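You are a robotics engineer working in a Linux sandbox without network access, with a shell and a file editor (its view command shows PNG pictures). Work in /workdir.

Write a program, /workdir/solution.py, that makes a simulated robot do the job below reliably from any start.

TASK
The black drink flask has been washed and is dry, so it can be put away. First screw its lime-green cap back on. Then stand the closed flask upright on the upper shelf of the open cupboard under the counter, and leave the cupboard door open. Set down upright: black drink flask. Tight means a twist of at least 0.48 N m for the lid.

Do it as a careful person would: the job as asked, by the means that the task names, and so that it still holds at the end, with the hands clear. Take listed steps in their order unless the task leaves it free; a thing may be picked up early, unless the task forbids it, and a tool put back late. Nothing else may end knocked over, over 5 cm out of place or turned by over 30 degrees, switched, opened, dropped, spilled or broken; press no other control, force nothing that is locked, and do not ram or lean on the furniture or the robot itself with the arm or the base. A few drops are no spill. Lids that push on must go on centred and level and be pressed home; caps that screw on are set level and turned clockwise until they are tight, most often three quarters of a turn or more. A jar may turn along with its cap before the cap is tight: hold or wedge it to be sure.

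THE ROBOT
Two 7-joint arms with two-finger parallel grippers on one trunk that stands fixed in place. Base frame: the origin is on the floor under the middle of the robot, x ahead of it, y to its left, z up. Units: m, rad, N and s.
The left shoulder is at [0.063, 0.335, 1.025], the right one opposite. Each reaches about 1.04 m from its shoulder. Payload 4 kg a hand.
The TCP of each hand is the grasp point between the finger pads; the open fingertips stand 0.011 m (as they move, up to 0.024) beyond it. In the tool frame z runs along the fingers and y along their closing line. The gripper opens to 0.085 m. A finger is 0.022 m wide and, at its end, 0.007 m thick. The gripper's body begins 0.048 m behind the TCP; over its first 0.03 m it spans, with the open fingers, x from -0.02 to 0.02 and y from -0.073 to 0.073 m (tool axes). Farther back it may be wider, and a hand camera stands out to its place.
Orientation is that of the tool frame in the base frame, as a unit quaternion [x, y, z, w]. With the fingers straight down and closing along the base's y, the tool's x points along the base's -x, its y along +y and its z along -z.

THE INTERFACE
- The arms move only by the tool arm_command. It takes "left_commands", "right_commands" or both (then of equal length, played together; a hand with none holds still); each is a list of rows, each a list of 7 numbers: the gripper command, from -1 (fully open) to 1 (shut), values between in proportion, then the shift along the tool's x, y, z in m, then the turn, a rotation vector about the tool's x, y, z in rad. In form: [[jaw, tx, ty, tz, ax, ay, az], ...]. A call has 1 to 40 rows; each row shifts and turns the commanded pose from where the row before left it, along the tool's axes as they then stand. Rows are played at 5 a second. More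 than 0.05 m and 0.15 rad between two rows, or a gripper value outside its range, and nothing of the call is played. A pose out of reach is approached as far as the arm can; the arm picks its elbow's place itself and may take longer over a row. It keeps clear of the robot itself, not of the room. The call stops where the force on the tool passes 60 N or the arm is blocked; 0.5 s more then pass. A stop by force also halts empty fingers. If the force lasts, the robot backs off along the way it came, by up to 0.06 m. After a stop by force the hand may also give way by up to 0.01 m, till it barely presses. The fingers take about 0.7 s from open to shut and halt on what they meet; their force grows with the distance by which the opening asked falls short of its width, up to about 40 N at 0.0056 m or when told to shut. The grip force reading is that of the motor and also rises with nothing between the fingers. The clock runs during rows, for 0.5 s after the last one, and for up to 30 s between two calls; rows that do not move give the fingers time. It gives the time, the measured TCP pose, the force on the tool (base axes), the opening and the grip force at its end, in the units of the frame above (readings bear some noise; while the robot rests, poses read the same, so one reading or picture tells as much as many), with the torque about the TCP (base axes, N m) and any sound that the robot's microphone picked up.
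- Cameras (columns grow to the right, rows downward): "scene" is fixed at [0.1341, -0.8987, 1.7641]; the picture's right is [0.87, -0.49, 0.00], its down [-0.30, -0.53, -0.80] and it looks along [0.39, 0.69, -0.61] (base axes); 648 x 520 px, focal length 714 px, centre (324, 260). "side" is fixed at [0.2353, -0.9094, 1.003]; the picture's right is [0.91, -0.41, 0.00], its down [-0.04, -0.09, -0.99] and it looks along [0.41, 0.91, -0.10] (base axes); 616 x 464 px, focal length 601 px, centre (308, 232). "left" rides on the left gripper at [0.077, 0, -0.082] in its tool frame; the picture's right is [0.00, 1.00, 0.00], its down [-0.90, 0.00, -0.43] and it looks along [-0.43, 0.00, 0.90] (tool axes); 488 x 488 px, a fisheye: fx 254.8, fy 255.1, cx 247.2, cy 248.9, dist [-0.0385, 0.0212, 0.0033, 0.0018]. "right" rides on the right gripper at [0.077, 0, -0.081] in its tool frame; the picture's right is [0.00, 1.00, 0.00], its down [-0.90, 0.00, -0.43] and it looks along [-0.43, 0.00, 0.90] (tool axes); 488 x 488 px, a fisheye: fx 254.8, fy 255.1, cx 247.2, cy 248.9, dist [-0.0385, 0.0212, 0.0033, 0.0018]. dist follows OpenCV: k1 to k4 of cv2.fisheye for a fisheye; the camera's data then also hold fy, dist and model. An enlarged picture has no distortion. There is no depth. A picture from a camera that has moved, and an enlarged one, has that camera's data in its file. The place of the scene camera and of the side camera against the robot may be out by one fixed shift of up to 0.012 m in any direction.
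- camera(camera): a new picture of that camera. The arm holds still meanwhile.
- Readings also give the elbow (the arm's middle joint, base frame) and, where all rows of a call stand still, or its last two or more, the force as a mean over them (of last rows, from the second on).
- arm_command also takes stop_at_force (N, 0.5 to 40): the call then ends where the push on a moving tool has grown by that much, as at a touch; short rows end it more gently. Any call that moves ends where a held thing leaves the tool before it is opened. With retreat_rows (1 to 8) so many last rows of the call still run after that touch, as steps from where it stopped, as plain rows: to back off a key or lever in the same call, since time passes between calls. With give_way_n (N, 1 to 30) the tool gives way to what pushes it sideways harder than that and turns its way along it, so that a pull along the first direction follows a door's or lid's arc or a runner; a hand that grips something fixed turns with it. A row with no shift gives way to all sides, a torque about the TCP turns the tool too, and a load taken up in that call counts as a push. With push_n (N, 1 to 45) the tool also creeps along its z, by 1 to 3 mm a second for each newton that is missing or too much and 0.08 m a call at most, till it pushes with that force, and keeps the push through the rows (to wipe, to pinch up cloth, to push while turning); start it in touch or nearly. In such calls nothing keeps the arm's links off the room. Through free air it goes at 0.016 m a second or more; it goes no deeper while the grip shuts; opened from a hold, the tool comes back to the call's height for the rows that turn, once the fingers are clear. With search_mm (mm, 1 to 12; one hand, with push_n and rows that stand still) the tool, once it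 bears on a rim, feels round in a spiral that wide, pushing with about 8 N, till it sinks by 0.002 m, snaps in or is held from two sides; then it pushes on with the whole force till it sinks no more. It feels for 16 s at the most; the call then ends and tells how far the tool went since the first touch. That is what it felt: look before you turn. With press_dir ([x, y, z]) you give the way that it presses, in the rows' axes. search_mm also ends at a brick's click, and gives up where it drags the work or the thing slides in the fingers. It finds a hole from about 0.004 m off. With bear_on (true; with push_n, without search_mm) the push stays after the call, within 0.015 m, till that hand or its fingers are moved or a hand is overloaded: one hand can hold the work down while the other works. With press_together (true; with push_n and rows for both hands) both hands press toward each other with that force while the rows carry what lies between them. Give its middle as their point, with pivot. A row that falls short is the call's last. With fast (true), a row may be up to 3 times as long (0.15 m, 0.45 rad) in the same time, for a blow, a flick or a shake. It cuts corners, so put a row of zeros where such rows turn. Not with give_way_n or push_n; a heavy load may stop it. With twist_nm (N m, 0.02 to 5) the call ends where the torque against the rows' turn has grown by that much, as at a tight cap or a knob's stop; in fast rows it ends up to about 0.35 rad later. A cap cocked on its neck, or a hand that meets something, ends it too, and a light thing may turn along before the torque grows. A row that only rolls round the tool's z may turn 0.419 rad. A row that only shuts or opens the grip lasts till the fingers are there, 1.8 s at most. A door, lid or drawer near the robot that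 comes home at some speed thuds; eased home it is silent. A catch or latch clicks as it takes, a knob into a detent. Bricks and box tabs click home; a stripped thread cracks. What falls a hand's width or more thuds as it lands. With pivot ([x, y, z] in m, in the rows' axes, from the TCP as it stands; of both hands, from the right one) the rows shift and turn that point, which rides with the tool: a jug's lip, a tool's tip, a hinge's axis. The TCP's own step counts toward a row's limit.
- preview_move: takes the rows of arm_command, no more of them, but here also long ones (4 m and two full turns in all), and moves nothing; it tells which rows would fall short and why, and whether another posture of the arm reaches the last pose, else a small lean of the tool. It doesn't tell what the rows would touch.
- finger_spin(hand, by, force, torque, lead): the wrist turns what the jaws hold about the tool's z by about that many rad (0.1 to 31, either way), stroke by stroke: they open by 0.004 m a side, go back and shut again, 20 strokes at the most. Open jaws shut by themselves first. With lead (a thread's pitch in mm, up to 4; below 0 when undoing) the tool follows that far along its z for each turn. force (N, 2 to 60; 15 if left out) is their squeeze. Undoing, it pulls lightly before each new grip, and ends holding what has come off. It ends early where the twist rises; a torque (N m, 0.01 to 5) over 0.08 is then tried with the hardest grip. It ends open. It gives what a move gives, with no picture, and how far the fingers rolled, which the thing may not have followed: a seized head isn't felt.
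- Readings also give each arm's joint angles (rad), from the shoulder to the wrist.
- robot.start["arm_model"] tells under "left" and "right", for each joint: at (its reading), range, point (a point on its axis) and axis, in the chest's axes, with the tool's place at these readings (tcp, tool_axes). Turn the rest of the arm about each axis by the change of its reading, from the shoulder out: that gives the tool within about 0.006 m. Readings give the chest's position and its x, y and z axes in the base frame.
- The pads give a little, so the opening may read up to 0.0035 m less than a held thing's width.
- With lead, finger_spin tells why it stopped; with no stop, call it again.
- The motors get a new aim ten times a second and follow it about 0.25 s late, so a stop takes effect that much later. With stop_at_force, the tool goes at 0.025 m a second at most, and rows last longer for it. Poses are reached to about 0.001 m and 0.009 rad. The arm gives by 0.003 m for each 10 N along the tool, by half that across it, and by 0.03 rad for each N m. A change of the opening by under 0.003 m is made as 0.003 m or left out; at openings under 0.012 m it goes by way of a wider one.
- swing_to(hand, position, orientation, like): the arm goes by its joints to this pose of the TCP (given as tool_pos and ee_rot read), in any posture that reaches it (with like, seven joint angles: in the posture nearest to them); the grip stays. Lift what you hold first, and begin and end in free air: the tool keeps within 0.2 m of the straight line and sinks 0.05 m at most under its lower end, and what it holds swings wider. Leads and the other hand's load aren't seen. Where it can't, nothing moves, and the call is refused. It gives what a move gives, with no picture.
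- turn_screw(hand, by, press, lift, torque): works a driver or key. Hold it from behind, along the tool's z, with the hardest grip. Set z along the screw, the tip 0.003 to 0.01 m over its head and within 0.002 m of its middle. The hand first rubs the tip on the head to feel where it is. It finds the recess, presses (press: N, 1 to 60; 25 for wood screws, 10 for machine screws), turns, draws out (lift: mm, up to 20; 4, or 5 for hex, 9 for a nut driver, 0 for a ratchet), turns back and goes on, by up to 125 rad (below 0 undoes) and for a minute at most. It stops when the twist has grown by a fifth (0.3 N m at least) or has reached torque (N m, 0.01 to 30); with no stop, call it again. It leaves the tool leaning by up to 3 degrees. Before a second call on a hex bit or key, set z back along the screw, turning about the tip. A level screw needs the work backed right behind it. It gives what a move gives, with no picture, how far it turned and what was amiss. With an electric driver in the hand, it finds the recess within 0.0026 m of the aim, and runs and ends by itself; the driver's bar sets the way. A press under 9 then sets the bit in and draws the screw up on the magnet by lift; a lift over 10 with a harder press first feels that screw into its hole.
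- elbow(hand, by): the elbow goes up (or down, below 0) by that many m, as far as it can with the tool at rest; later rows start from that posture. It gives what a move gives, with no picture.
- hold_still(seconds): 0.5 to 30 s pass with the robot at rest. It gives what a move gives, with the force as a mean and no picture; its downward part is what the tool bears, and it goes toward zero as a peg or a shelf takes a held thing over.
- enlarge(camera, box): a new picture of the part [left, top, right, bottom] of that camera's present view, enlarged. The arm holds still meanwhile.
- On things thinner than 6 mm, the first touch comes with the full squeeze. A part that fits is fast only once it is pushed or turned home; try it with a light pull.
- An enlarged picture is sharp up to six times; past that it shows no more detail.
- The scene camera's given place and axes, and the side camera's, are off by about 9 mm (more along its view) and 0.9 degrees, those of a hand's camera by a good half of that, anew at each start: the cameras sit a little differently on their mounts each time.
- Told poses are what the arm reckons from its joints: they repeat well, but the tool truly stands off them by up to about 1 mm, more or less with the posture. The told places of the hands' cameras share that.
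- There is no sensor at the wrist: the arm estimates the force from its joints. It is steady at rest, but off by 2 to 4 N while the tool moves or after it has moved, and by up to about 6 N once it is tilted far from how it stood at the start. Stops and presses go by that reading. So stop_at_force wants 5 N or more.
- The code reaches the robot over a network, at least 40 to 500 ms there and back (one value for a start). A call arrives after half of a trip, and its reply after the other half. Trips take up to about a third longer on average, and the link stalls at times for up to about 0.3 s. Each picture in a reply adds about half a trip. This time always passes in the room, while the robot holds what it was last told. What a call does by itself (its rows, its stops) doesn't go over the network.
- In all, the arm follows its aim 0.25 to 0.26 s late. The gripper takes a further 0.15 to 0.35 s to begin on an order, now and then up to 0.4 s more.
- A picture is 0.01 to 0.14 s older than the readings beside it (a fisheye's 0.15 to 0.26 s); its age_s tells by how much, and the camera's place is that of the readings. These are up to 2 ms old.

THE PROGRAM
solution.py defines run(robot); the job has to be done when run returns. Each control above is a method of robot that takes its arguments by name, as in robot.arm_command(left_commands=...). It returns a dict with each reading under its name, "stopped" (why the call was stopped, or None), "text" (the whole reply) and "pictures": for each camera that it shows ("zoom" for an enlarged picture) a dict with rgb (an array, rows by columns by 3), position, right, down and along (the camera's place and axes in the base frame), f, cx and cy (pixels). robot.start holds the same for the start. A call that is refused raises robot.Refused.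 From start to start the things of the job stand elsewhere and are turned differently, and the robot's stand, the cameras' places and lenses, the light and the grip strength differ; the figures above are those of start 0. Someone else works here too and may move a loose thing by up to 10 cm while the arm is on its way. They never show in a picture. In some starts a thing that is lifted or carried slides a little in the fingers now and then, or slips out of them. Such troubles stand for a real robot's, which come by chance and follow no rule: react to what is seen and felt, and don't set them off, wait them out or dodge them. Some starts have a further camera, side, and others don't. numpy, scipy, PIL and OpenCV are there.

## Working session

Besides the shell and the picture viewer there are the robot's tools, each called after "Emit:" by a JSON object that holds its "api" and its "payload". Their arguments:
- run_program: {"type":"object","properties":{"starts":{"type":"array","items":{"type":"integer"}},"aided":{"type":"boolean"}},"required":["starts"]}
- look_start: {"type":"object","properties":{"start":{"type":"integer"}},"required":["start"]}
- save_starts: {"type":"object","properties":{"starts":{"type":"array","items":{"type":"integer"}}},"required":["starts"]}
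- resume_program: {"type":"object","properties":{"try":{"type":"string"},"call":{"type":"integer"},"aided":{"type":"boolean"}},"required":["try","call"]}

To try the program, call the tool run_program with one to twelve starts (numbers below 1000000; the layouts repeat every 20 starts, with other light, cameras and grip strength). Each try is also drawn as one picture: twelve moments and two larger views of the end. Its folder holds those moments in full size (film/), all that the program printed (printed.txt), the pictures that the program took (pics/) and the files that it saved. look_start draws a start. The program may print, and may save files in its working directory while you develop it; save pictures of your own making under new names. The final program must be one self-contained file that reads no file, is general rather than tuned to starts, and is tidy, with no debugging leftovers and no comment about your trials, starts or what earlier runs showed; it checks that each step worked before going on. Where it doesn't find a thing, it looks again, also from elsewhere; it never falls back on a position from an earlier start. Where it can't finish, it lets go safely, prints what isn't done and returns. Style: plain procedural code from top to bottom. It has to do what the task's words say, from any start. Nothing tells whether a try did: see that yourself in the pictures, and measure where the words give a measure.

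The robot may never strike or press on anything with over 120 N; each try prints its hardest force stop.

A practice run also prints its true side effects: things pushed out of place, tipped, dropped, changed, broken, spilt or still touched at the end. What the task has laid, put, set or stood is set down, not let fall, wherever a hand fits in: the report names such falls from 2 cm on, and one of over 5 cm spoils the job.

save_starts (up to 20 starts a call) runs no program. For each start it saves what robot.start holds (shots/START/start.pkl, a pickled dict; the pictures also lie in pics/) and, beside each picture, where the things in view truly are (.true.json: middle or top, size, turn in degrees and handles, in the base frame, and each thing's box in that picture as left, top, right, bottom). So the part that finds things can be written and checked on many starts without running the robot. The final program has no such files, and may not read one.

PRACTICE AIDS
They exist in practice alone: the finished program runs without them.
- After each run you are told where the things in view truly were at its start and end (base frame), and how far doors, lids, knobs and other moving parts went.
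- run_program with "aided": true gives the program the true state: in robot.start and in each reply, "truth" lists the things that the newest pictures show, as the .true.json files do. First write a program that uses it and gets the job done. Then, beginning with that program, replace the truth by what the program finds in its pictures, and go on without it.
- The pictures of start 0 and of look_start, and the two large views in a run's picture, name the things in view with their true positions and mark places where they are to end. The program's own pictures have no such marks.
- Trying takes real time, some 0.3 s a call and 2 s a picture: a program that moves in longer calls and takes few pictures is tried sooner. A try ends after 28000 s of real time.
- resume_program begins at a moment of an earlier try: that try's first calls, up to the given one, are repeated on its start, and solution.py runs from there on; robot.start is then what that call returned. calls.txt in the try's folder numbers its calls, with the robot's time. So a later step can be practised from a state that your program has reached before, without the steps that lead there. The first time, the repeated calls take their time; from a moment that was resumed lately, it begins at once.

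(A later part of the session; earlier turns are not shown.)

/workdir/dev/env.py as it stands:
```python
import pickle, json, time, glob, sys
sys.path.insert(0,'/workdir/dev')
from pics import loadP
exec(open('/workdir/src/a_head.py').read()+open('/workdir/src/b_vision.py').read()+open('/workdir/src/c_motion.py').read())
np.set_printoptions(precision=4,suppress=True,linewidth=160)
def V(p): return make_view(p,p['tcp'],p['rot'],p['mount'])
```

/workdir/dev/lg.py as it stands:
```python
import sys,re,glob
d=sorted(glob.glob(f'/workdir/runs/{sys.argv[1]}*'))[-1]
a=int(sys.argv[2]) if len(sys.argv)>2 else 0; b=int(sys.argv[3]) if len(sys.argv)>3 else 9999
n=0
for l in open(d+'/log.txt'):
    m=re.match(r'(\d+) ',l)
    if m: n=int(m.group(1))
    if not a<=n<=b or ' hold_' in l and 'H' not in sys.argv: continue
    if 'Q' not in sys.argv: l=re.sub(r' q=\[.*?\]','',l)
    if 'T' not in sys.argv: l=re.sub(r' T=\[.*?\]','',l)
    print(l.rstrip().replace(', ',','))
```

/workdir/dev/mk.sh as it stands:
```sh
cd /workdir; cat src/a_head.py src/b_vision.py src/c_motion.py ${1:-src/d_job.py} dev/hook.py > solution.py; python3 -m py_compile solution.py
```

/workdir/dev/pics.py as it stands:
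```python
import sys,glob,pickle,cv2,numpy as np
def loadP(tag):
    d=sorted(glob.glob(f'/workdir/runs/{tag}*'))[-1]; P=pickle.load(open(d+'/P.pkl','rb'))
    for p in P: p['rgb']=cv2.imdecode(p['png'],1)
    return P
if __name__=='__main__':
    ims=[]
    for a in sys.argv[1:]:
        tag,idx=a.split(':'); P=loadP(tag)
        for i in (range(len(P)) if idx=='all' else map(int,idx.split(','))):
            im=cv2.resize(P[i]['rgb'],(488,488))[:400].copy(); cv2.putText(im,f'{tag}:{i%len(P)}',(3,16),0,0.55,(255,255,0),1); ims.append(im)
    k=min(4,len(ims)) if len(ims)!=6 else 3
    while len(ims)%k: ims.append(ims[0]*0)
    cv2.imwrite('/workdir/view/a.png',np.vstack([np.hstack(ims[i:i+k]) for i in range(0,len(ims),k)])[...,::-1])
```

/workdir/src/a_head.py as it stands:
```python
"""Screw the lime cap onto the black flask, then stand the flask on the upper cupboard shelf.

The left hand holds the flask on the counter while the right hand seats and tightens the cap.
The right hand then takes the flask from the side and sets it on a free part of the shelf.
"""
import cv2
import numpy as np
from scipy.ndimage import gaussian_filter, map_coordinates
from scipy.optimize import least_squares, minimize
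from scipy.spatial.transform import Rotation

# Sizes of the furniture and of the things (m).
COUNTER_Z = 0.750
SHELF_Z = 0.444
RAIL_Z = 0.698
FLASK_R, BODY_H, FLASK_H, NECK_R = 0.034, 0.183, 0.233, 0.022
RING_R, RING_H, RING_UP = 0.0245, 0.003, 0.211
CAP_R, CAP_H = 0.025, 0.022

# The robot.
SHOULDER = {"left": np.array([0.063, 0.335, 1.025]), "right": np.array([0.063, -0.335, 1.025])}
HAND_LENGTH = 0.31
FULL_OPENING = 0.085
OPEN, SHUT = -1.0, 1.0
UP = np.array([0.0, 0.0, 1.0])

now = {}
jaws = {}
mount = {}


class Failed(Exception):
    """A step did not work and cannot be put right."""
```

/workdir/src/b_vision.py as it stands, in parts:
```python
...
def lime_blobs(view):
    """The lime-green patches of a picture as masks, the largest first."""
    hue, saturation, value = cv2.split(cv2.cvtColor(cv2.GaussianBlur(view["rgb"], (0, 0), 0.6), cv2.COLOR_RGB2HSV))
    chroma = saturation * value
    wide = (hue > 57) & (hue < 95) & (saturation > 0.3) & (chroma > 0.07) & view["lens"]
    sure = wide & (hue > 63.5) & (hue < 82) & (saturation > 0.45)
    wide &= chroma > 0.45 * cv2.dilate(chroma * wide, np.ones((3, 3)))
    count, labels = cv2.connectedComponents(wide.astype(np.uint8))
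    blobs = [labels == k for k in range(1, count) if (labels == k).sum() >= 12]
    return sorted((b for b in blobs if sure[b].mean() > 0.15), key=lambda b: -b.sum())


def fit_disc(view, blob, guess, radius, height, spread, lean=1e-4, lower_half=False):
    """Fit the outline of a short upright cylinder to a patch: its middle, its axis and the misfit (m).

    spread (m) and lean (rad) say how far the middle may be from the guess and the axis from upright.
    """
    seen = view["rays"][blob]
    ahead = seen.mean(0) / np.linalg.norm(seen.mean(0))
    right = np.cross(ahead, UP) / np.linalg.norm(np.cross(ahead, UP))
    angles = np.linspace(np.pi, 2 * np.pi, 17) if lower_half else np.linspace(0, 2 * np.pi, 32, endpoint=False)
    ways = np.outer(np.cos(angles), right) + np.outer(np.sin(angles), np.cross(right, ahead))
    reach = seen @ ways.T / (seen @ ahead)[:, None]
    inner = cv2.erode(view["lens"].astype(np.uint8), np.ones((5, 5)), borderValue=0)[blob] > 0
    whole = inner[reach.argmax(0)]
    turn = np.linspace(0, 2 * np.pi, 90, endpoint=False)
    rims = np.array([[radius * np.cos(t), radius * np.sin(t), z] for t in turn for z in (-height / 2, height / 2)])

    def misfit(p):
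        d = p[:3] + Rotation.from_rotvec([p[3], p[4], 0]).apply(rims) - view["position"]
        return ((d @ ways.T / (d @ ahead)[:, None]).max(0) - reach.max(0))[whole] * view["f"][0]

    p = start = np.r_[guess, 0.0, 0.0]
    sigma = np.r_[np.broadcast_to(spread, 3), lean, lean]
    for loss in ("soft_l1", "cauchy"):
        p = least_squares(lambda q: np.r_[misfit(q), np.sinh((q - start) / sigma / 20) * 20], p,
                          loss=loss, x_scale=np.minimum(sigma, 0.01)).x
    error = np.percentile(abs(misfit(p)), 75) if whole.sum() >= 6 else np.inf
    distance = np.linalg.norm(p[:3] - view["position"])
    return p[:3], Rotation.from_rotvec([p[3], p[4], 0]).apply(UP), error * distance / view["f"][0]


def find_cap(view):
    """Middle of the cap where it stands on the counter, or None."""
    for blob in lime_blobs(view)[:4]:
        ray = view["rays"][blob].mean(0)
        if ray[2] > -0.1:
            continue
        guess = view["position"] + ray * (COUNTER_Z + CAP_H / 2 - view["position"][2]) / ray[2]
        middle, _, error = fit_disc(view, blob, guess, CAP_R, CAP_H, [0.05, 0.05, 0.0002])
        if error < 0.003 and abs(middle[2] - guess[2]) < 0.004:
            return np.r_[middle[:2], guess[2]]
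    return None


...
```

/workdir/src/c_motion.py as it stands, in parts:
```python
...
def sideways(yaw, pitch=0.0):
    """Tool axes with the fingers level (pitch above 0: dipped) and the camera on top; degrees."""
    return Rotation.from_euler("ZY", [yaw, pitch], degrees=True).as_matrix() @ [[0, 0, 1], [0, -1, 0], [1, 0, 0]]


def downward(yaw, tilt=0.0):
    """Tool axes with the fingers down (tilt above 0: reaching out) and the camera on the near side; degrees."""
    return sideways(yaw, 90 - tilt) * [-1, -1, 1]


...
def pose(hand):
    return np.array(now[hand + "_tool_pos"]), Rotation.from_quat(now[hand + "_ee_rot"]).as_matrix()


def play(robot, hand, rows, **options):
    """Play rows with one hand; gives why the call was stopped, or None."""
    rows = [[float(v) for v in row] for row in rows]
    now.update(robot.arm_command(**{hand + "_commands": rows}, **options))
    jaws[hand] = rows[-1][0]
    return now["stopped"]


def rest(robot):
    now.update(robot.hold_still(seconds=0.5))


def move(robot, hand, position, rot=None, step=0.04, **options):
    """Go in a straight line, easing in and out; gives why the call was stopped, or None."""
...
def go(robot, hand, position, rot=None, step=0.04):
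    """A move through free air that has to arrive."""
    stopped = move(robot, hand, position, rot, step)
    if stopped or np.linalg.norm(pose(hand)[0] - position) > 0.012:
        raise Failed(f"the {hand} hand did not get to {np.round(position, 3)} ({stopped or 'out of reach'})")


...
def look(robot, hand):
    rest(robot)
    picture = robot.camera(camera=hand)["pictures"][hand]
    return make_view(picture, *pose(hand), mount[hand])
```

Emit:
{"api": "run_program", "payload": {"starts": [1]}}

```text
start 1: the program crashed; ended at 56 s after 42 calls; force stops 0; side effects: flask is still touched; flask/cap is still touched; picture: runs/008_start1/film.png
truly, at the start (base frame, m): black drink bottle middle [0.659, 0.153, 0.866], turned 132.0 degrees
truly, at the end (base frame, m): black drink bottle middle [0.68, 0.086, 0.867], turned 118.0 degrees; lid middle [0.73, -0.051, 0.761], turned -90.0 degrees; mooncake middle [0.912, 0.0, 0.766], turned -82.0 degrees; red-label pastry middle [0.895, -0.145, 0.762], turned -78.0 degrees; mooncake middle [0.975, -0.03, 0.784], turned -90.0 degrees; orange date cake pack middle [0.9, -0.24, 0.763], turned -10.0 degrees; mooncake middle [1.001, -0.03, 0.784], turned -90.0 degrees; mooncake middle [0.92, 0.15, 0.766], turned -65.0 degrees; clear display tub middle [0.992, 0.068, 0.787], turned -90.0 degrees; mooncake middle [1.027, -0.03, 0.784], turned -90.0 degrees; mooncake middle [1.053, -0.03, 0.784], turned -90.0 degrees; yellow egg cake pack middle [0.9, -0.335, 0.763], turned -160.0 degrees; mooncake middle [1.079, -0.03, 0.784], turned -90.0 degrees; blue-label pastry middle [0.925, 0.319, 0.766], turned -95.0 degrees; gift box middle [1.08, -0.17, 0.771], turned -86.0 degrees; box lid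 middle [1.08, -0.17, 0.792], turned -86.0 degrees
Traceback (most recent call last):
  File "solution.py", line 400, in run
    try: _run(s)
         ~~~~^^^
  File "solution.py", line 352, in run
    off=cap-pose('right')[0]; trace(off@rot)
        ~~~^~~~~~~~~~~~~~~~~
TypeError: unsupported operand type(s) for -: 'NoneType' and 'float'
```

```bash
cd /workdir; python3 dev/lg.py 008_start1 18 200 | cut -c1-220
```

```text
19 camera left pic6
   # [0.665,0.1488,0.75] [0.6589,0.1525,0.9619]
20 arm_c l t=30.8 p=[0.6606,0.151,0.8994] w=0.0668 g=36.2 F=[-2.0,1.2,0.2]
22 camera left pic7
   # [0.6594,0.1522,0.9617]
23 arm_c l t=33.2 p=[0.6602,0.1516,0.9098] w=0.0668 g=36.4 F=[-1.7,1.8,-1.4]
24 arm_c l t=35.0 p=[0.6812,0.0846,0.9101] w=0.0668 g=36.3 F=[-1.4,3.3,-2.0]
25 arm_c l t=37.2 p=[0.6811,0.085,0.8996] w=0.0668 g=36.9 F=[-2.0,2.7,0.2] {'stop_at_force': 6} ["stopped in row 8 (left hand): the force on the tool changed by as much as was asked; the commanded pose now lies on the ro
26 arm_c l t=39.2 p=[0.6811,0.085,0.8995] w=0.0851 g=0.1 F=[-2.0,2.8,0.0]
27 arm_c l t=40.4 p=[0.6811,0.085,0.8996] w=0.0851 g=0.0 F=[-2.1,2.7,-0.1]
28 arm_c l t=42.4 p=[0.6809,0.0849,0.9] w=0.0668 g=36.8 F=[-2.1,3.2,0.2]
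30 camera left pic8
   # [0.6811,0.0852,0.75] [0.6808,0.0854,0.9619]
31 arm_c r t=46.2 p=[0.7248,-0.0507,0.8741] w=0.0851 g=0.1 F=[-0.8,2.2,-0.5]
33 camera right pic9
   # [0.732,-0.0502,0.761]
34 arm_c r t=48.9 p=[0.724,-0.0513,0.8032] w=0.0851 g=0.1 F=[-0.7,0.8,0.5]
36 camera right pic10
   # [0.7319,-0.0499,0.761]
37 arm_c r t=51.3 p=[0.7256,-0.051,0.7735] w=0.0851 g=0.1 F=[-0.3,1.4,0.6]
39 camera right pic11
   # [0.7327,-0.0499,0.761]
40 arm_c r t=54.5 p=[0.7255,-0.0516,0.7738] w=0.0488 g=36.3 F=[0.2,1.8,-0.2]
42 camera right pic12
   # None
```

```bash
cd /workdir; cat > /tmp/a.py <<'E'
exec(open('/workdir/dev/env.py').read())
ims=[]
for tag,i in [('008_start1',11),('008_start1',12),('006_start4',-4),('006_start5',-5)]:
    P=loadP(tag); v=V(P[i]); im=P[i]['rgb'].copy()
    im=cv2.resize(im[200:440,130:370],None,fx=2,fy=2,interpolation=cv2.INTER_CUBIC)
    b=lime_blobs(v)[0]; m=cv2.resize(b[200:440,130:370].astype(np.uint8),None,fx=2,fy=2,interpolation=cv2.INTER_NEAREST)
    c,_=cv2.findContours(m,cv2.RETR_EXTERNAL,cv2.CHAIN_APPROX_NONE); cv2.drawContours(im,c,-1,(255,0,255),1)
    ims.append(im)
cv2.imwrite('/workdir/view/a.png',np.hstack(ims)[...,::-1])
E
python3 /tmp/a.py
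```

```text
(no output)
```

View /workdir/view/a.png

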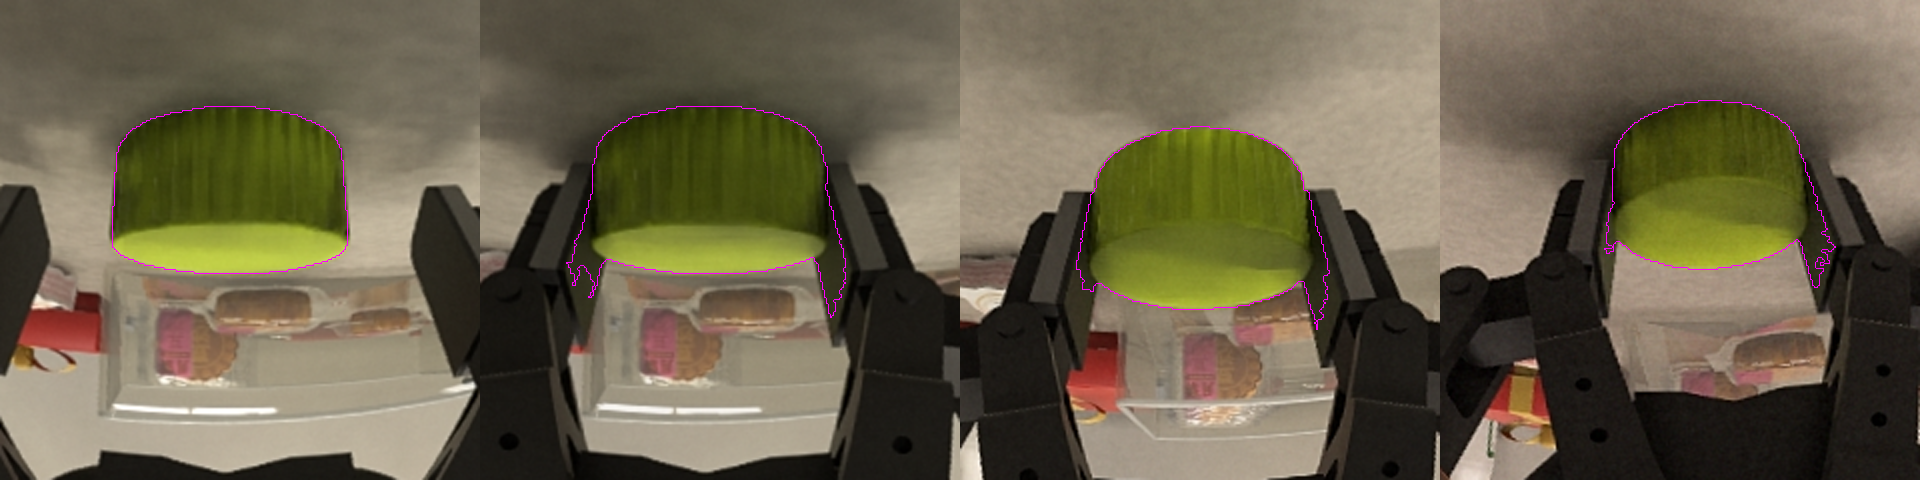

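```bash
cd /workdir; cat > /tmp/a.py <<'E'
exec(open('/workdir/dev/env.py').read())
ims=[[],[],[]]
for tag,i in [('008_start1',12),('006_start4',-4),('006_start5',-5),('006_start2',-3),('006_start3',-4),('006_start13',-5)]:
    P=loadP(tag); v=V(P[i])
    h,s,val=cv2.split(cv2.cvtColor(cv2.GaussianBlur(v['rgb'],(0,0),0.6),cv2.COLOR_RGB2HSV))
    for k,im in enumerate((s,s*val*1.5)):
        im=cv2.applyColorMap((np.clip(im,0,1)*255).astype(np.uint8),cv2.COLORMAP_TURBO)
        ims[k].append(cv2.resize(im[230:390,160:340],None,fx=1.7,fy=1.7,interpolation=cv2.INTER_NEAREST))
bar=cv2.applyColorMap(np.tile((np.linspace(0,1,len(ims[0])*ims[0][0].shape[1])*10).astype(int)*25,(20,1)).astype(np.uint8),cv2.COLORMAP_TURBO)
cv2.imwrite('/workdir/view/a.png',np.vstack([np.hstack(ims[0]),np.hstack(ims[1]),bar]))
E
python3 /tmp/a.py
```

```text
(no output)
```

View /workdir/view/a.png

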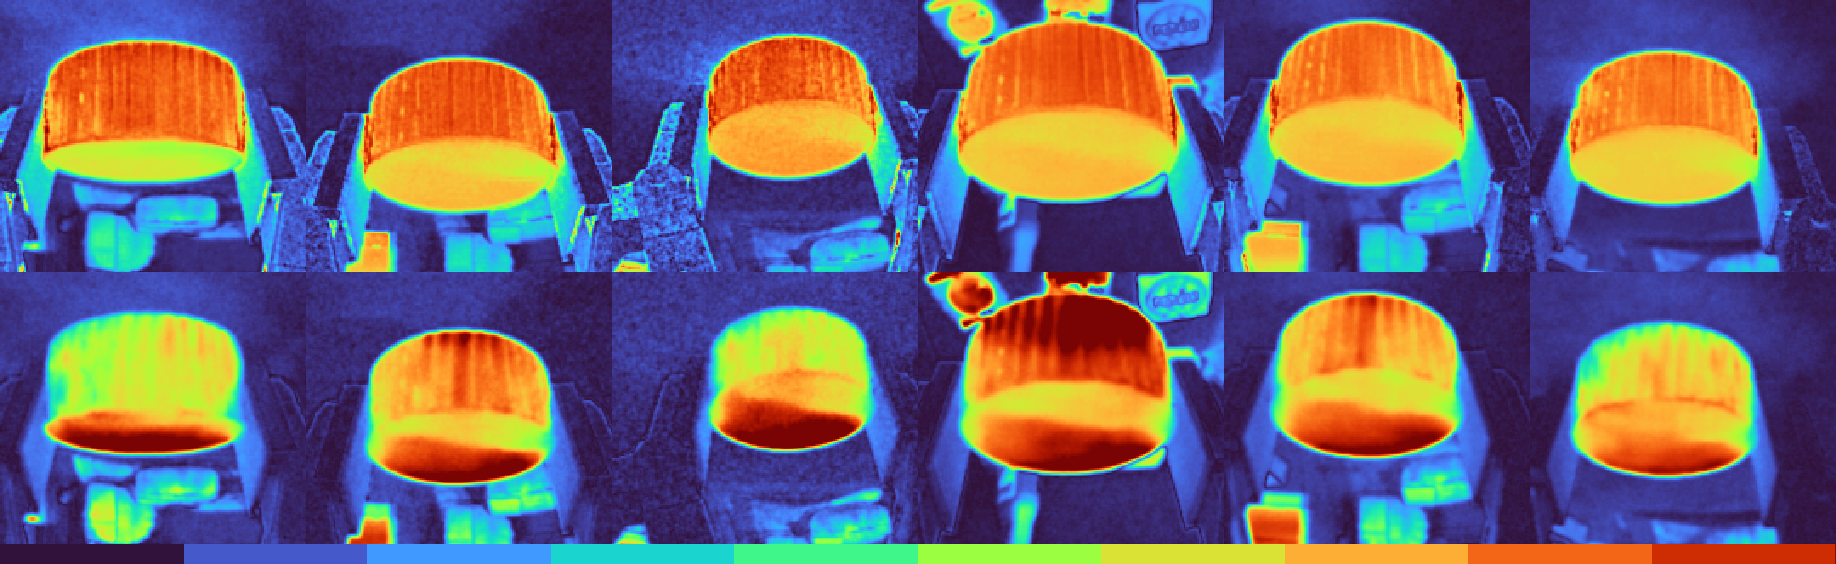

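```bash
cd /workdir; python3 - <<'E'
s=open('src/b_vision.py').read()
old=s[s.index('    count, labels = cv2.connectedComponents(wide'):s.index('def fit_disc')]
new='''    count, labels = cv2.connectedComponents(wide.astype(np.uint8))
    blobs = []
    for patch in (labels == k for k in np.flatnonzero(np.bincount(labels.ravel()) >= 12)[1:]):
        if sure[patch].mean() > 0.15:
            # What the lime parts light up around them is much paler than they are.
            strong = patch & (chroma > 0.45 * np.median(chroma[patch & sure]))
            _, parts = cv2.connectedComponents(strong.astype(np.uint8))
            blobs.append(parts == np.argmax(np.bincount(parts[strong])))
    return sorted(blobs, key=lambda b: -b.sum())


'''
s=s.replace(old,new).replace('count, labels = cv2.conn','_, labels = cv2.conn')
open('src/b_vision.py','w').write(s)
E
cat > /tmp/a.py <<'E'
exec(open('/workdir/dev/env.py').read())
for tag,idx in [('008_start1',(11,12))]+[(f'006_start{s}',(-6,-5,-4,-3,-2,-1)) for s in (13,1,2,3,4,5)]:
    P=loadP(tag); print(tag,end=' ')
    for i in idx:
        v=V(P[i]); m,a,e=fit_disc(v,lime_blobs(v)[0],v['tcp']+0.012*v['rot'][:,2],CAP_R,CAP_H,0.05,lean=0.3)
        print(np.round((m-v['tcp'])@v['rot']*1000,1),np.round(a[:2],2),'%.1f'%(e*1000),end=' | ')
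    print()
E
python3 /tmp/a.py; sh dev/mk.sh dev/x2.py
```

```text
008_start1 [ 1.7  0.  16. ] [-0.01  0.01] 0.2 | [ 1.9 -0.5 15.2] [-0.01  0.01] 0.2 | 
006_start13 [-0.6  0.5 18.4] [-0.01  0.01] 0.3 | [-0.4 -0.3 18.5] [-0.    0.01] 0.3 | [-0.3 -0.5 18.7] [-0.03  0.01] 0.3 | [-0.2 -0.4 18.6] [-0.02  0.02] 0.2 | [ 0.1 -0.3 18.5] [-0.02  0.  ] 0.2 | [-0.4 -0.2 18.9] [-0.01  0.  ] 0.3 | 
006_start1 [-0.6  0.5 18.4] [-0.01  0.01] 0.3 | [-0.4 -0.3 18.5] [-0.    0.01] 0.3 | [-0.3 -0.5 18.7] [-0.03  0.01] 0.3 | [-0.2 -0.4 18.6] [-0.02  0.02] 0.2 | [ 0.1 -0.3 18.5] [-0.02  0.  ] 0.2 | [-0.4 -0.2 18.9] [-0.01  0.  ] 0.3 | 
006_start2 [ 0.4  1.9 18.8] [-0.01  0.01] 0.2 | [ 0.3 -0.4 18.4] [-0.    0.01] 0.1 | [-0.1 -0.6 18.9] [-0.03  0.01] 0.3 | [ 0.4 -0.7 18.8] [-0.02  0.01] 0.7 | [ 0.1 -0.3 18.6] [-0.01  0.02] 0.3 | [ 0.2 -0.4 18.6] [-0.01  0.03] 0.3 | 
006_start3 [-1.8  0.5 19.5] [ 0.01 -0.  ] 0.2 | [-1.7 -0.1 19.3] [ 0.01 -0.  ] 0.2 | [-1.4 -0.6 19.2] [-0.01 -0.  ] 0.2 | [ 56.   66.2 200.8] [ 0.06 -0.02] 0.3 | [ 67.1 -56.2 236.9] [ 0.04 -0.02] 0.4 | [ 26.6  97.  143.5] [0.04 0.01] 0.3 | 
006_start4 [-0.1  0.2 17.9] [0.01 0.01] 0.2 | [-0.1 -0.2 17.4] [0.01 0.  ] 0.2 | [-0.5 -0.3 18.1] [-0.02  0.  ] 0.2 | [-0.4 -0.  18.3] [-0.01  0.01] 0.4 | [-0.4 -0.1 17.8] [-0.01  0.  ] 0.2 | [-0.1  0.1 17.7] [0.01 0.01] 0.2 | 
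006_start5 [-1.   1.7 18.4] [0.01 0.01] 0.3 | [-0.5  0.3 17.9] [0.01 0.  ] 0.2 | [27.4 -0.6 51.1] [ 0.02 -0.  ] 0.3 | [ 26.5 211.8 264. ] [0.02 0.16] 0.8 | [ 25.9  51.  265.1] [0.12 0.04] 0.7 | [-12.2 210.4 165.2] [-0.04  0.08] 0.8 | 
```

Emit:
{"api": "run_program", "payload": {"starts": [1]}}

```text
start 1: the program crashed; ended at 47 s after 33 calls; force stops 0; side effects: flask is still touched; picture: runs/009_start1/film.png
truly, at the start (base frame, m): black drink bottle middle [0.659, 0.153, 0.866], turned 132.0 degrees
truly, at the end (base frame, m): black drink bottle middle [0.681, 0.089, 0.867], turned 119.0 degrees; lid middle [0.73, -0.05, 0.761], turned -90.0 degrees; mooncake middle [0.912, 0.0, 0.766], turned -82.0 degrees; red-label pastry middle [0.895, -0.145, 0.762], turned -78.0 degrees; mooncake middle [0.975, -0.03, 0.784], turned -90.0 degrees; orange date cake pack middle [0.9, -0.24, 0.763], turned -10.0 degrees; mooncake middle [0.92, 0.15, 0.766], turned -65.0 degrees; mooncake middle [1.001, -0.03, 0.784], turned -90.0 degrees; clear display tub middle [0.992, 0.068, 0.787], turned -90.0 degrees; mooncake middle [1.027, -0.03, 0.784], turned -90.0 degrees; mooncake middle [1.053, -0.03, 0.784], turned -90.0 degrees; yellow egg cake pack middle [0.9, -0.335, 0.763], turned -160.0 degrees; blue-label pastry middle [0.925, 0.319, 0.766], turned -95.0 degrees; mooncake middle [1.079, -0.03, 0.784], turned -90.0 degrees; box lid middle [1.08, -0.17, 0.792], turned -86.0 degrees; mooncake middle [1.105, -0.03, 0.784], turned -90.0 degrees
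Traceback (most recent call last):
  File "solution.py", line 406, in run
    try: _run(s)
         ~~~~^^^
  File "solution.py", line 354, in run
    go(robot, "right", cap + (0.002 + up) * UP - 0.013 * rot[:, 2], rot)
                       ~~~~^~~~~~~~~~~~~~~~~~~
TypeError: unsupported operand type(s) for +: 'NoneType' and 'float'
```

```bash
cd /workdir; python3 dev/lg.py 009_start1 40 200 | cut -c1-150
```

```text
(no output)
```

```bash
cd /workdir; sed -i "s#sorted(glob.glob(f'/workdir/runs/{tag}\*'))\[-1\]#sorted(glob.glob(f'/workdir/runs/{tag}') or glob.glob(f'/workdir/runs/{tag}*'))[-1]#" dev/pics.py; sed -i "s#sorted(glob.glob(f'/workdir/runs/{sys.argv\[1\]}\*'))\[-1\]#sorted(glob.glob(f'/workdir/runs/{sys.argv[1]}') or glob.glob(f'/workdir/runs/{sys.argv[1]}*'))[-1]#" dev/lg.py; cat > /tmp/a.py <<'E'
exec(open('/workdir/dev/env.py').read())
P=loadP('009_start1'); v=V(P[-1]); im=P[-1]['rgb'].copy()
for b in lime_blobs(v):
    ray=v['rays'][b].mean(0); guess = v["position"] + ray * (COUNTER_Z + CAP_H / 2 - v["position"][2]) / ray[2]
    print(b.sum(),guess,fit_disc(v,b,guess,CAP_R,CAP_H,[0.05,0.05,0.0002]))
    c,_=cv2.findContours(b.astype(np.uint8),cv2.RETR_EXTERNAL,cv2.CHAIN_APPROX_NONE); cv2.drawContours(im,c,-1,(255,0,255),1)
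print(P[-1]['mount'],loadP('008_start1')[-1]['mount'])
cv2.imwrite('/workdir/view/a.png',im[...,::-1])
E
python3 /tmp/a.py
```

```text
4728 [ 0.731  -0.0502  0.761 ] (array([ 0.735 , -0.0495,  0.7567]), array([0., 0., 1.]), np.float64(0.00031921428854607837))
[0.0002 0.002  0.0092] [0.0001 0.0019 0.0094]
```

View /workdir/view/a.png

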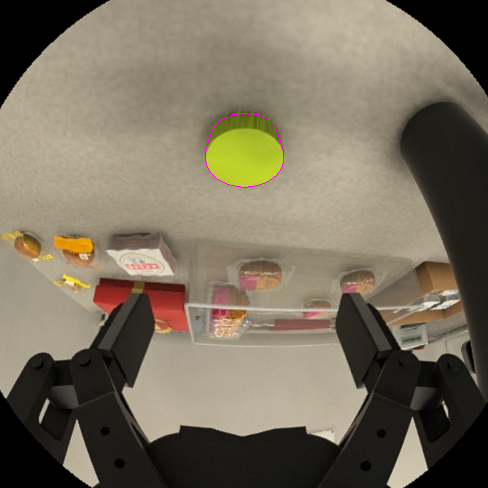

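```bash
cd /workdir; python3 - <<'E'
s=open('src/b_vision.py').read()
old=s[s.index('    p = start = np.r_[guess'):s.index('    error = np.percentile')]
new='''    start = np.r_[guess, 0.0, 0.0]
    sigma = np.r_[np.broadcast_to(spread, 3), lean, lean]
    p = least_squares(lambda q: np.r_[np.arcsinh(2 * misfit(q)), (q - start) / sigma], start,
                      x_scale=np.minimum(sigma, 0.01)).x
'''
s=s.replace(old,new).replace('- reach.max(0))[whole] * view["f"][0]','- reach.max(0))[whole] * view["f"][0] - 0.4')
s=s.replace('''        if error < 0.003 and abs(middle[2] - guess[2]) < 0.004:
            return np.r_[middle[:2], guess[2]]''','''        if error < 0.003:
            return np.r_[middle[:2], guess[2]]''')
open('src/b_vision.py','w').write(s)
E
cat > /tmp/a.py <<'E'
exec(open('/workdir/dev/env.py').read())
np.set_printoptions(precision=1)
D=[]
for tag,idx in [('008_start1',(2,9,10,11))]+[(f'006_start{s}',(2,-7,-6)) for s in (13,1,2,3,4,5)]:
    P=loadP(tag)
    for i in idx: v=V(P[i]); D.append((v,lime_blobs(v)[0] if i!=2 else None,find_cap(v)))
D=[d for d in D if d[1] is not None]
for R,H in [(0.025,0.022),(0.0247,0.022),(0.0245,0.022),(0.0247,0.0215),(0.0245,0.0215),(0.0245,0.0225)]:
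    o=[fit_disc(v,b,c,R,H,0.05) for v,b,c in D]
    print(R,H,np.array([(m[2]-0.761)*1000 for m,a,e in o]),'%.2f'%(np.mean([e for m,a,e in o])*1000))
E
python3 /tmp/a.py
```

```text
0.025 0.022 [-3.3 -1.2 -1.1 -3.6 -1.3 -2.9 -1.3 -3.  -1.2 -3.6 -1.7 -2.9 -0.9 -4.2 -1.3] 0.30
0.0247 0.022 [-2.  -0.7 -0.8 -2.  -0.8 -1.3 -0.8 -1.4 -0.8 -2.  -1.2 -1.4 -0.4 -2.5 -0.7] 0.31
0.0245 0.022 [-1.2 -0.3 -0.6 -0.9 -0.5 -0.2 -0.5 -0.3 -0.5 -0.9 -0.8 -0.3 -0.1 -1.4 -0.3] 0.31
0.0247 0.0215 [-1.3 -0.3 -0.6 -1.3 -0.4 -0.7 -0.5 -0.8 -0.5 -1.4 -0.8 -0.8 -0.  -1.8 -0.2] 0.29
0.0245 0.0215 [-0.5  0.1 -0.4 -0.3 -0.1  0.4 -0.1  0.2 -0.1 -0.3 -0.4  0.3  0.3 -0.7  0.2] 0.29
0.0245 0.0225 [-1.8 -0.8 -0.8 -1.6 -0.9 -0.8 -0.9 -0.9 -0.8 -1.5 -1.2 -1.  -0.4 -2.1 -0.8] 0.35
```

```bash
cd /workdir; sed -i 's/^CAP_R, CAP_H = .*/CAP_R, CAP_H = 0.0245, 0.0215/' src/a_head.py; sh dev/mk.sh dev/x2.py
```

```text
(no output)
```

Emit:
{"api": "run_program", "payload": {"starts": [1]}}

```text
start 1: the program ran to its end; ended at 107 s after 93 calls; force stops 0; side effects: flask is still touched; picture: runs/010_start1/film.png
truly, at the start (base frame, m): black drink bottle middle [0.659, 0.153, 0.866], turned 132.0 degrees
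truly, at the end (base frame, m): black drink bottle middle [0.681, 0.086, 0.867], turned 119.0 degrees; lid middle [0.681, 0.087, 0.979], turned -91.0 degrees; mooncake middle [0.912, 0.0, 0.766], turned -82.0 degrees; mooncake middle [0.92, 0.15, 0.766], turned -65.0 degrees; mooncake middle [0.975, -0.03, 0.784], turned -90.0 degrees; clear display tub middle [0.992, 0.068, 0.787], turned -90.0 degrees; red-label pastry middle [0.895, -0.145, 0.762], turned -78.0 degrees; mooncake middle [1.001, -0.03, 0.784], turned -90.0 degrees; blue-label pastry middle [0.925, 0.319, 0.766], turned -95.0 degrees; mooncake middle [1.027, -0.03, 0.784], turned -90.0 degrees; mooncake middle [1.05, 0.14, 0.766], turned -105.0 degrees; mooncake middle [1.053, -0.03, 0.784], turned -90.0 degrees; orange date cake pack middle [0.9, -0.24, 0.763], turned -10.0 degrees; mooncake middle [1.079, -0.03, 0.784], turned -90.0 degrees; blue-label pastry middle [0.925, 0.422, 0.766], turned -89.0 degrees; blue-label pastry middle [1.033, 0.319, 0.766], turned -86.0 degrees
```

```bash
cd /workdir; python3 dev/lg.py 010_start1 40 200 | cut -c1-130
```

```text
40 arm_c r t=55.0 p=[0.7234,-0.0513,0.7736] w=0.0488 g=36.9 F=[-0.7,1.8,1.7]
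42 camera right pic12
   # [0.7293,-0.0503,0.7608]
   # [0.0025,0.0,0.014]
43 arm_c r t=57.4 p=[0.7233,-0.0515,0.783] w=0.0488 g=35.9 F=[-0.9,2.1,-0.6]
45 camera right pic13
46 arm_c r t=61.2 p=[0.7231,-0.0508,1.0222] w=0.0488 g=36.1 F=[-1.0,1.8,0.3]
48 camera right pic14
50 camera left pic15
51 arm_c r t=65.6 p=[0.6761,0.0863,1.0167] w=0.0488 g=36.4 F=[-0.3,1.6,0.0]
53 camera left pic16
   # [0.6825,0.086,1.0052] [0.6818,0.0873,1.0044] [0.6824,0.0866,0.996]
55 camera right pic17
   # [0.6826,0.0871,1.0049] [0.6818,0.0873,1.0044] [0.6825,0.0871,0.9956]
56 arm_c r t=69.5 p=[0.6758,0.0864,1.0141] w=0.0488 g=36.3 F=[-0.3,1.4,-0.2] {'stop_at_force': 6}
   # [0.0004,0.0006,0.0394] [-0.3,1.4,-0.2] [-0.1,2.4,3.6]
58 arm_c r t=71.7 p=[0.6755,0.0864,1.0115] w=0.0488 g=36.4 F=[-0.9,1.2,0.1] {'stop_at_force': 6}
   # [0.0003,0.0008,0.0359] [-0.8,1.6,0.0] [-0.1,2.4,3.5]
60 arm_c r t=73.9 p=[0.6759,0.0855,1.0076] w=0.0488 g=36.5 F=[0.0,1.4,-1.0] {'stop_at_force': 6}
   # [0.0004,-0.0001,0.0332] [-0.2,1.4,-1.0] [-0.1,2.3,3.6]
62 arm_c r t=76.2 p=[0.6757,0.0857,1.007] w=0.0488 g=36.7 F=[-0.3,1.7,1.7] {'stop_at_force': 6}
   # [0.0003,-0.0001,0.0322] [-0.3,1.7,1.6] [-0.3,2.4,3.4]
64 arm_c r t=78.4 p=[0.6755,0.0859,1.0069] w=0.0488 g=36.4 F=[-0.5,1.2,4.7] {'stop_at_force': 6}
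   # [0.0002,0.0001,0.0321] [-0.5,1.4,4.6] [-0.4,2.5,3.3]
66 arm_c r t=80.7 p=[0.6756,0.0861,1.0069] w=0.0488 g=36.2 F=[-0.9,0.8,7.7] {'stop_at_force': 6}
   # [0.0002,0.0002,0.0321] [-0.9,0.8,7.6] [-0.2,2.5,3.1]
68 arm_c r t=82.9 p=[0.6757,0.0863,1.0067] w=0.0488 g=36.5 F=[-1.4,0.3,10.7] {'stop_at_force': 6}
   # [0.0003,0.0004,0.0319] [-1.5,0.4,10.6] [0.0,2.7,3.1]
70 arm_c r t=85.1 p=[0.6758,0.0864,1.0066] w=0.0488 g=36.4 F=[-2.1,-0.2,13.7] {'stop_at_force': 6}
   # [0.0004,0.0006,0.0318] [-2.0,-0.2,13.6] [0.2,3.0,3.1]
72 arm_c r t=87.4 p=[0.6758,0.0864,1.0058] w=0.0488 g=36.3 F=[-1.8,-0.6,15.0] {'stop_at_force': 6}
   # [0.0009,0.0006,0.0305] [-1.3,-0.3,14.0] [-0.4,3.5,3.1]
74 arm_c r t=89.7 p=[0.6768,0.086,1.0035] w=0.0488 g=36.2 F=[-0.2,-0.2,14.6] {'stop_at_force': 6}
   # [0.0005,0.0003,0.0173] [-2.1,0.5,5.9] [-0.6,3.9,2.9]
76 arm_c r t=92.1 p=[0.6759,0.086,0.992] w=0.0488 g=36.1 F=[-2.3,0.7,8.4] {'stop_at_force': 6}
   # [0.0005,0.0002,0.0172] [-2.3,0.8,8.3] [-0.1,3.6,2.7]
78 arm_c r t=94.5 p=[0.6762,0.0863,0.9919] w=0.0488 g=35.9 F=[-3.1,0.2,11.1] {'stop_at_force': 6}
   # [0.0008,0.0005,0.0171] [-2.9,0.2,11.0] [0.6,3.4,2.6]
81 camera right pic18
83 camera left pic19
84 arm_c r t=100.6 p=[0.6766,0.0865,0.9924] w=0.0848 g=0.2 F=[-1.1,1.0,0.1]
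86 camera right pic20
88 camera left pic21
89 arm_c r t=104.6 p=[0.6593,0.0832,1.0363] w=0.0848 g=0.1 F=[-0.5,2.0,-0.9]
91 camera left pic22
   # [0.6813,0.0854,0.979]
93 camera right pic23
   # [0.6713,0.0848,0.9825]
```

```bash
cd /workdir; python3 dev/pics.py 010_start1:14,15,16,17,18,19,22,23
```

```text
(no output)
```

View /workdir/view/a.png

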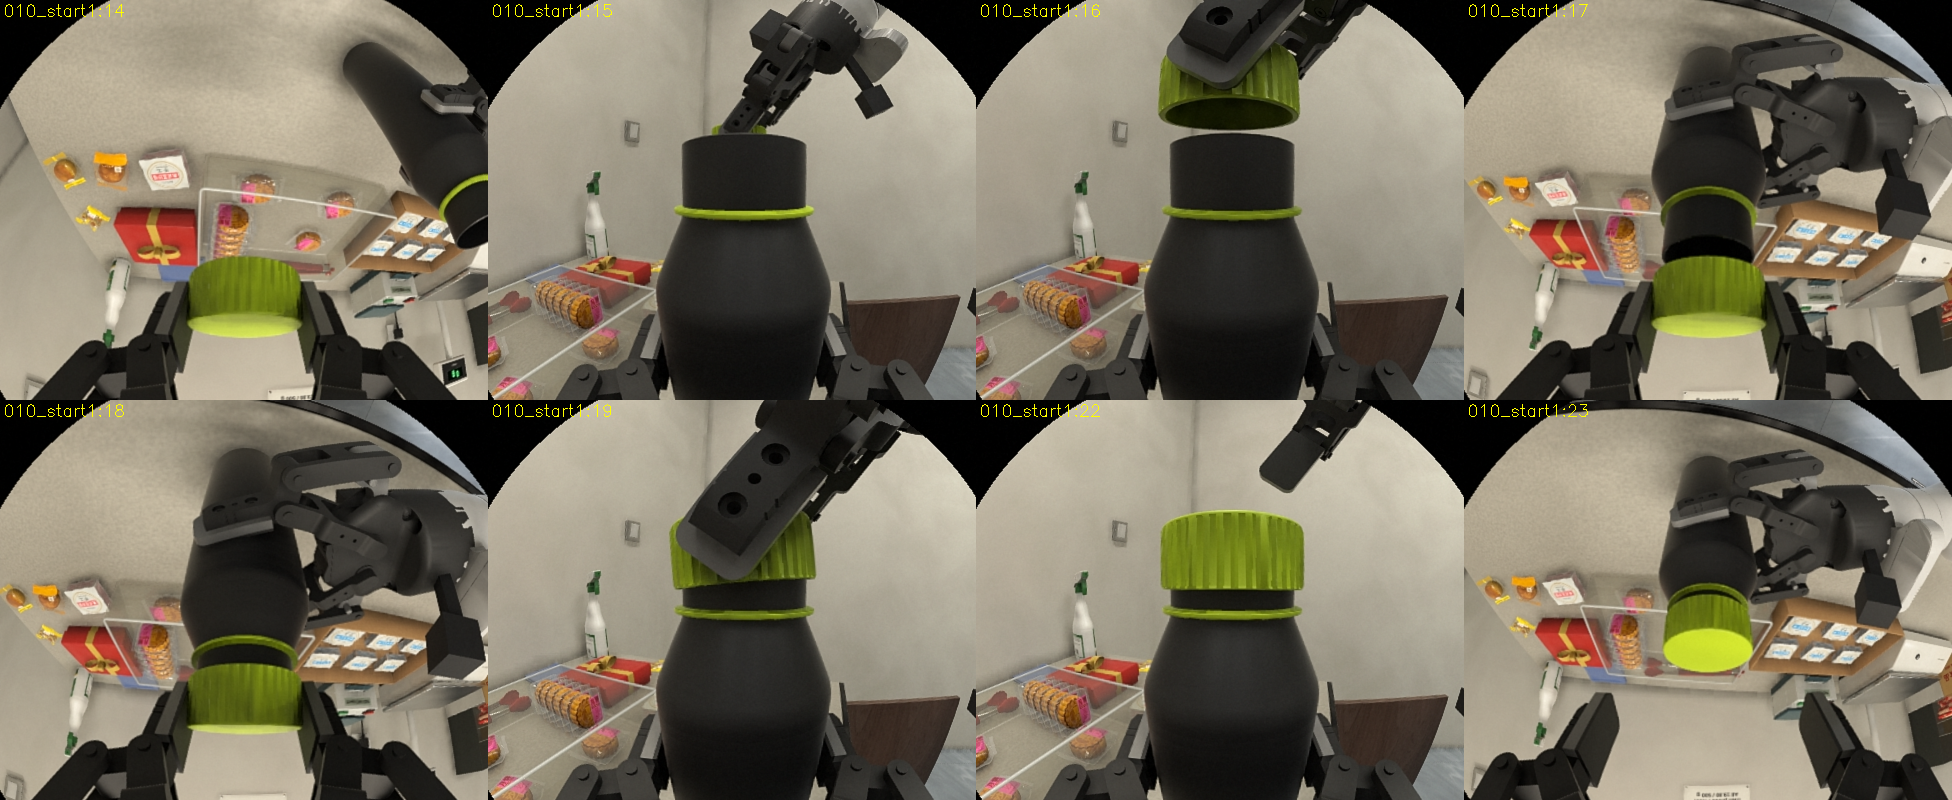

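```bash
cd /workdir; python3 - <<'E'
import sys; sys.path.insert(0,'dev')
from pics import loadP
P=loadP('010_start1'); print(P[16]['mount'].tolist(),P[17]['mount'].tolist())
E
cat > dev/x3.py <<'E'
def run(robot):
    now.update(robot.start); jaws.update(left=SHUT,right=SHUT)
    mount['left']=np.array([-0.004,-0.0091,0.0006]); mount['right']=np.array([0.0002,0.002,0.0092])
    p0,rot=pose('right')
    base=np.array([0.6757,0.0860,1.011])
    for d in [(0,0),(2,0),(-2,0),(0,2),(0,-2),(-3,3),(3,-3)]:
        go(robot,'right',base+np.r_[d,0]/1000,rot); rest(robot); t=now['t']; a=pose('right')[0]
        st=play(robot,'right',[[SHUT,0,0,0,0,0,0]]*5,push_n=8,search_mm=4,press_dir=list(-UP@rot))
        txt=[l for l in now['text'].split('\n') if not l.startswith(('t:','left_','right_','chest'))]
        v=look(robot,'right'); m,ax,e=fit_disc(v,lime_blobs(v)[0],v['tcp']+0.014*v['rot'][:,2],CAP_R,CAP_H,0.05,lean=0.3)
        print(np.round((a-base)*1000,1),np.round((pose('right')[0]-base)*1000,1),round(now['t']-t,1),now['right_wrist_force'],np.round((m-v['tcp'])@v['rot']*1000,1),np.round(ax[:2],2),txt)
        go(robot,'right',np.r_[pose('right')[0][:2],1.013],step=0.01)
E
sh dev/mk.sh dev/x3.py
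```

```text
[-0.0038995421961593993, -0.009010861892660618, 0.000492444714624695] [0.00016693251719245548, 0.0020566588265293682, 0.009231951873634719]
```

Emit:
{"api": "resume_program", "payload": {"try": "010_start1", "call": 54}}

```text
start 1: the program crashed; ended at 130 s after 18 calls; force stops 0; side effects: flask is still touched; flask/cap is still touched; picture: runs/011_start1/film.png
truly, at the start (base frame, m): black drink bottle middle [0.659, 0.153, 0.866], turned 132.0 degrees
truly, at the end (base frame, m): black drink bottle middle [0.681, 0.086, 0.875], turned 121.0 degrees; lid middle [0.681, 0.086, 0.987], turned -90.0 degrees; mooncake middle [0.912, 0.0, 0.766], turned -82.0 degrees; mooncake middle [0.92, 0.15, 0.766], turned -65.0 degrees; mooncake middle [0.975, -0.03, 0.784], turned -90.0 degrees; clear display tub middle [0.992, 0.068, 0.787], turned -90.0 degrees; red-label pastry middle [0.895, -0.145, 0.762], turned -78.0 degrees; mooncake middle [1.001, -0.03, 0.784], turned -90.0 degrees; blue-label pastry middle [0.925, 0.319, 0.766], turned -95.0 degrees; mooncake middle [1.027, -0.03, 0.784], turned -90.0 degrees; mooncake middle [1.05, 0.14, 0.766], turned -105.0 degrees; mooncake middle [1.053, -0.03, 0.784], turned -90.0 degrees; orange date cake pack middle [0.9, -0.24, 0.763], turned -10.0 degrees; mooncake middle [1.079, -0.03, 0.784], turned -90.0 degrees; blue-label pastry middle [0.925, 0.422, 0.766], turned -89.0 degrees; blue-label pastry middle [1.033, 0.319, 0.766], turned -86.0 degrees
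[0.1 0.3 0.1] [ -0.4   0.  -20. ] 19.4 [-2.8, 1.6, 7.0] [ 8.6  0.1 10.8] [-0.16 -0.03] ["right joints allow a turn about the tool's z of: [6.283, -1.047]", 'the right tool went since the first touch: [-0.0003, -0.0001, -0.0003]']
[ 1.3  0.5 -0.9] [ -1.7   0.3 -19.8] 10.7 [-0.3, 2.2, 0.4] [ 8.6  0.3 10.5] [-0.21 -0.02] ["right joints allow a turn about the tool's z of: [6.109, -1.047]", 'the right tool went since the first touch: [-0.0034, -0.0001, -0.0155]', 'stopped in row 5 (right hand): it sank and bears again, or is held from two sides; the commanded pose is now the measured one']
[-2.1 -0.8 -0.2] [ -2.5  -0.1 -20.1] 19.5 [0.2, 2.8, 6.7] [ 8.7  0.  10.5] [-0.18  0.01] ["right joints allow a turn about the tool's z of: [6.283, -1.047]", 'the right tool went since the first touch: [-0.0005, -0.0002, -0.0001]']
Traceback (most recent call last):
  File "solution.py", line 358, in run
    try: _run(s)
         ~~~~^^^
  File "solution.py", line 327, in run
    go(robot,'right',np.r_[pose('right')[0][:2],1.013],step=0.01)
    ~~^^^^^^^^^^^^^^^^^^^^^^^^^^^^^^^^^^^^^^^^^^^^^^^^^^^^^^^^^^^
  File "solution.py", line 290, in go
    raise Failed(f"the {hand} hand did not get to {np.round(position, 3)} ({stopped or 'out of reach'})")
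<run_path>.Failed: the right hand did not get to [0.673 0.086 1.013] (out of reach)
```

```bash
cd /workdir; cat > dev/x4.py <<'E'
def txt(): return [l for l in now['text'].split('\n') if not l.startswith(('t:','left_','right_','chest'))]
def run(robot):
    now.update(robot.start); jaws.update(left=SHUT,right=OPEN)
    mount['left']=np.array([-0.004,-0.0091,0.0006]); mount['right']=np.array([0.0002,0.002,0.0092])
    spot=np.array([0.69,-0.2,0.75])
    go(robot,'right',[0.62,-0.2,1.09],downward(0,15))
    go(robot,'left',pose('left')[0]+0.01*UP)
    go(robot,'left',spot+0.16*UP,sideways(-75,-10),0.02)
    move(robot,'left',spot+0.145*UP,step=0.003,stop_at_force=6)
    look(robot,'left')
    cap=spot+0.229*UP
    go(robot,'right',cap+0.04*UP,downward(0,0))
    look(robot,'left');look(robot,'right')
    go(robot,'right',cap+0.012*UP,step=0.01)
    look(robot,'left');look(robot,'right')
    for i in range(2):
        now.update(robot.finger_spin(hand='right',by=12,force=20,torque=0.7,lead=3)); print(now['t'],now['right_tool_pos'],now['right_width'],now['right_wrist_torque'],now['right_joint angles'][6],txt())
        look(robot,'left')
E
sh dev/mk.sh dev/x4.py
```

```text
(no output)
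```

Emit:
{"api": "resume_program", "payload": {"try": "010_start1", "call": 92}}

```text
start 1: the program ran to its end; ended at 162 s after 22 calls; force stops 0; side effects: flask is still touched; picture: runs/012_start1/film.png
truly, at the start (base frame, m): black drink bottle middle [0.659, 0.153, 0.866], turned 132.0 degrees
truly, at the end (base frame, m): black drink bottle middle [0.689, -0.199, 0.866], turned 117.0 degrees; lid middle [0.689, -0.199, 0.975], turned -3.0 degrees; red-label pastry middle [0.895, -0.145, 0.762], turned -78.0 degrees; orange date cake pack middle [0.9, -0.24, 0.763], turned -10.0 degrees; yellow egg cake pack middle [0.9, -0.335, 0.763], turned -160.0 degrees; mooncake middle [0.912, 0.0, 0.766], turned -82.0 degrees; mooncake middle [0.975, -0.03, 0.784], turned -90.0 degrees; mooncake middle [1.001, -0.03, 0.784], turned -90.0 degrees; mooncake middle [1.027, -0.03, 0.784], turned -90.0 degrees; box lid middle [1.08, -0.17, 0.792], turned -86.0 degrees; crushed cake pack middle [1.05, -0.33, 0.757], turned -50.0 degrees; gift box middle [1.08, -0.17, 0.771], turned -86.0 degrees; mooncake middle [1.053, -0.03, 0.784], turned -90.0 degrees; clear display tub middle [0.992, 0.068, 0.787], turned -90.0 degrees; mooncake middle [1.079, -0.03, 0.784], turned -90.0 degrees; mooncake middle [0.92, 0.15, 0.766], turned -65.0 degrees
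146.7 [0.6901, -0.2001, 0.9884] 0.0727 [-0.38, 0.06, 0.01] -0.693 ['fingers rolled: 4.311', 'strokes: 3', 'stopped: the twist at the wrist rose to the torque asked for']
160.8 [0.6897, -0.1997, 0.9892] 0.0727 [-0.52, -0.13, -0.05] -0.737 ['fingers rolled: 0.017', 'strokes: 2', 'stopped: the twist at the wrist rose to the torque asked for']
```

```bash
cd /workdir; python3 dev/pics.py 012_start1:1,2,3,4,5,6; cat runs/012_start1/printed.txt | head -5 >/dev/null
```

```text
(no output)
```

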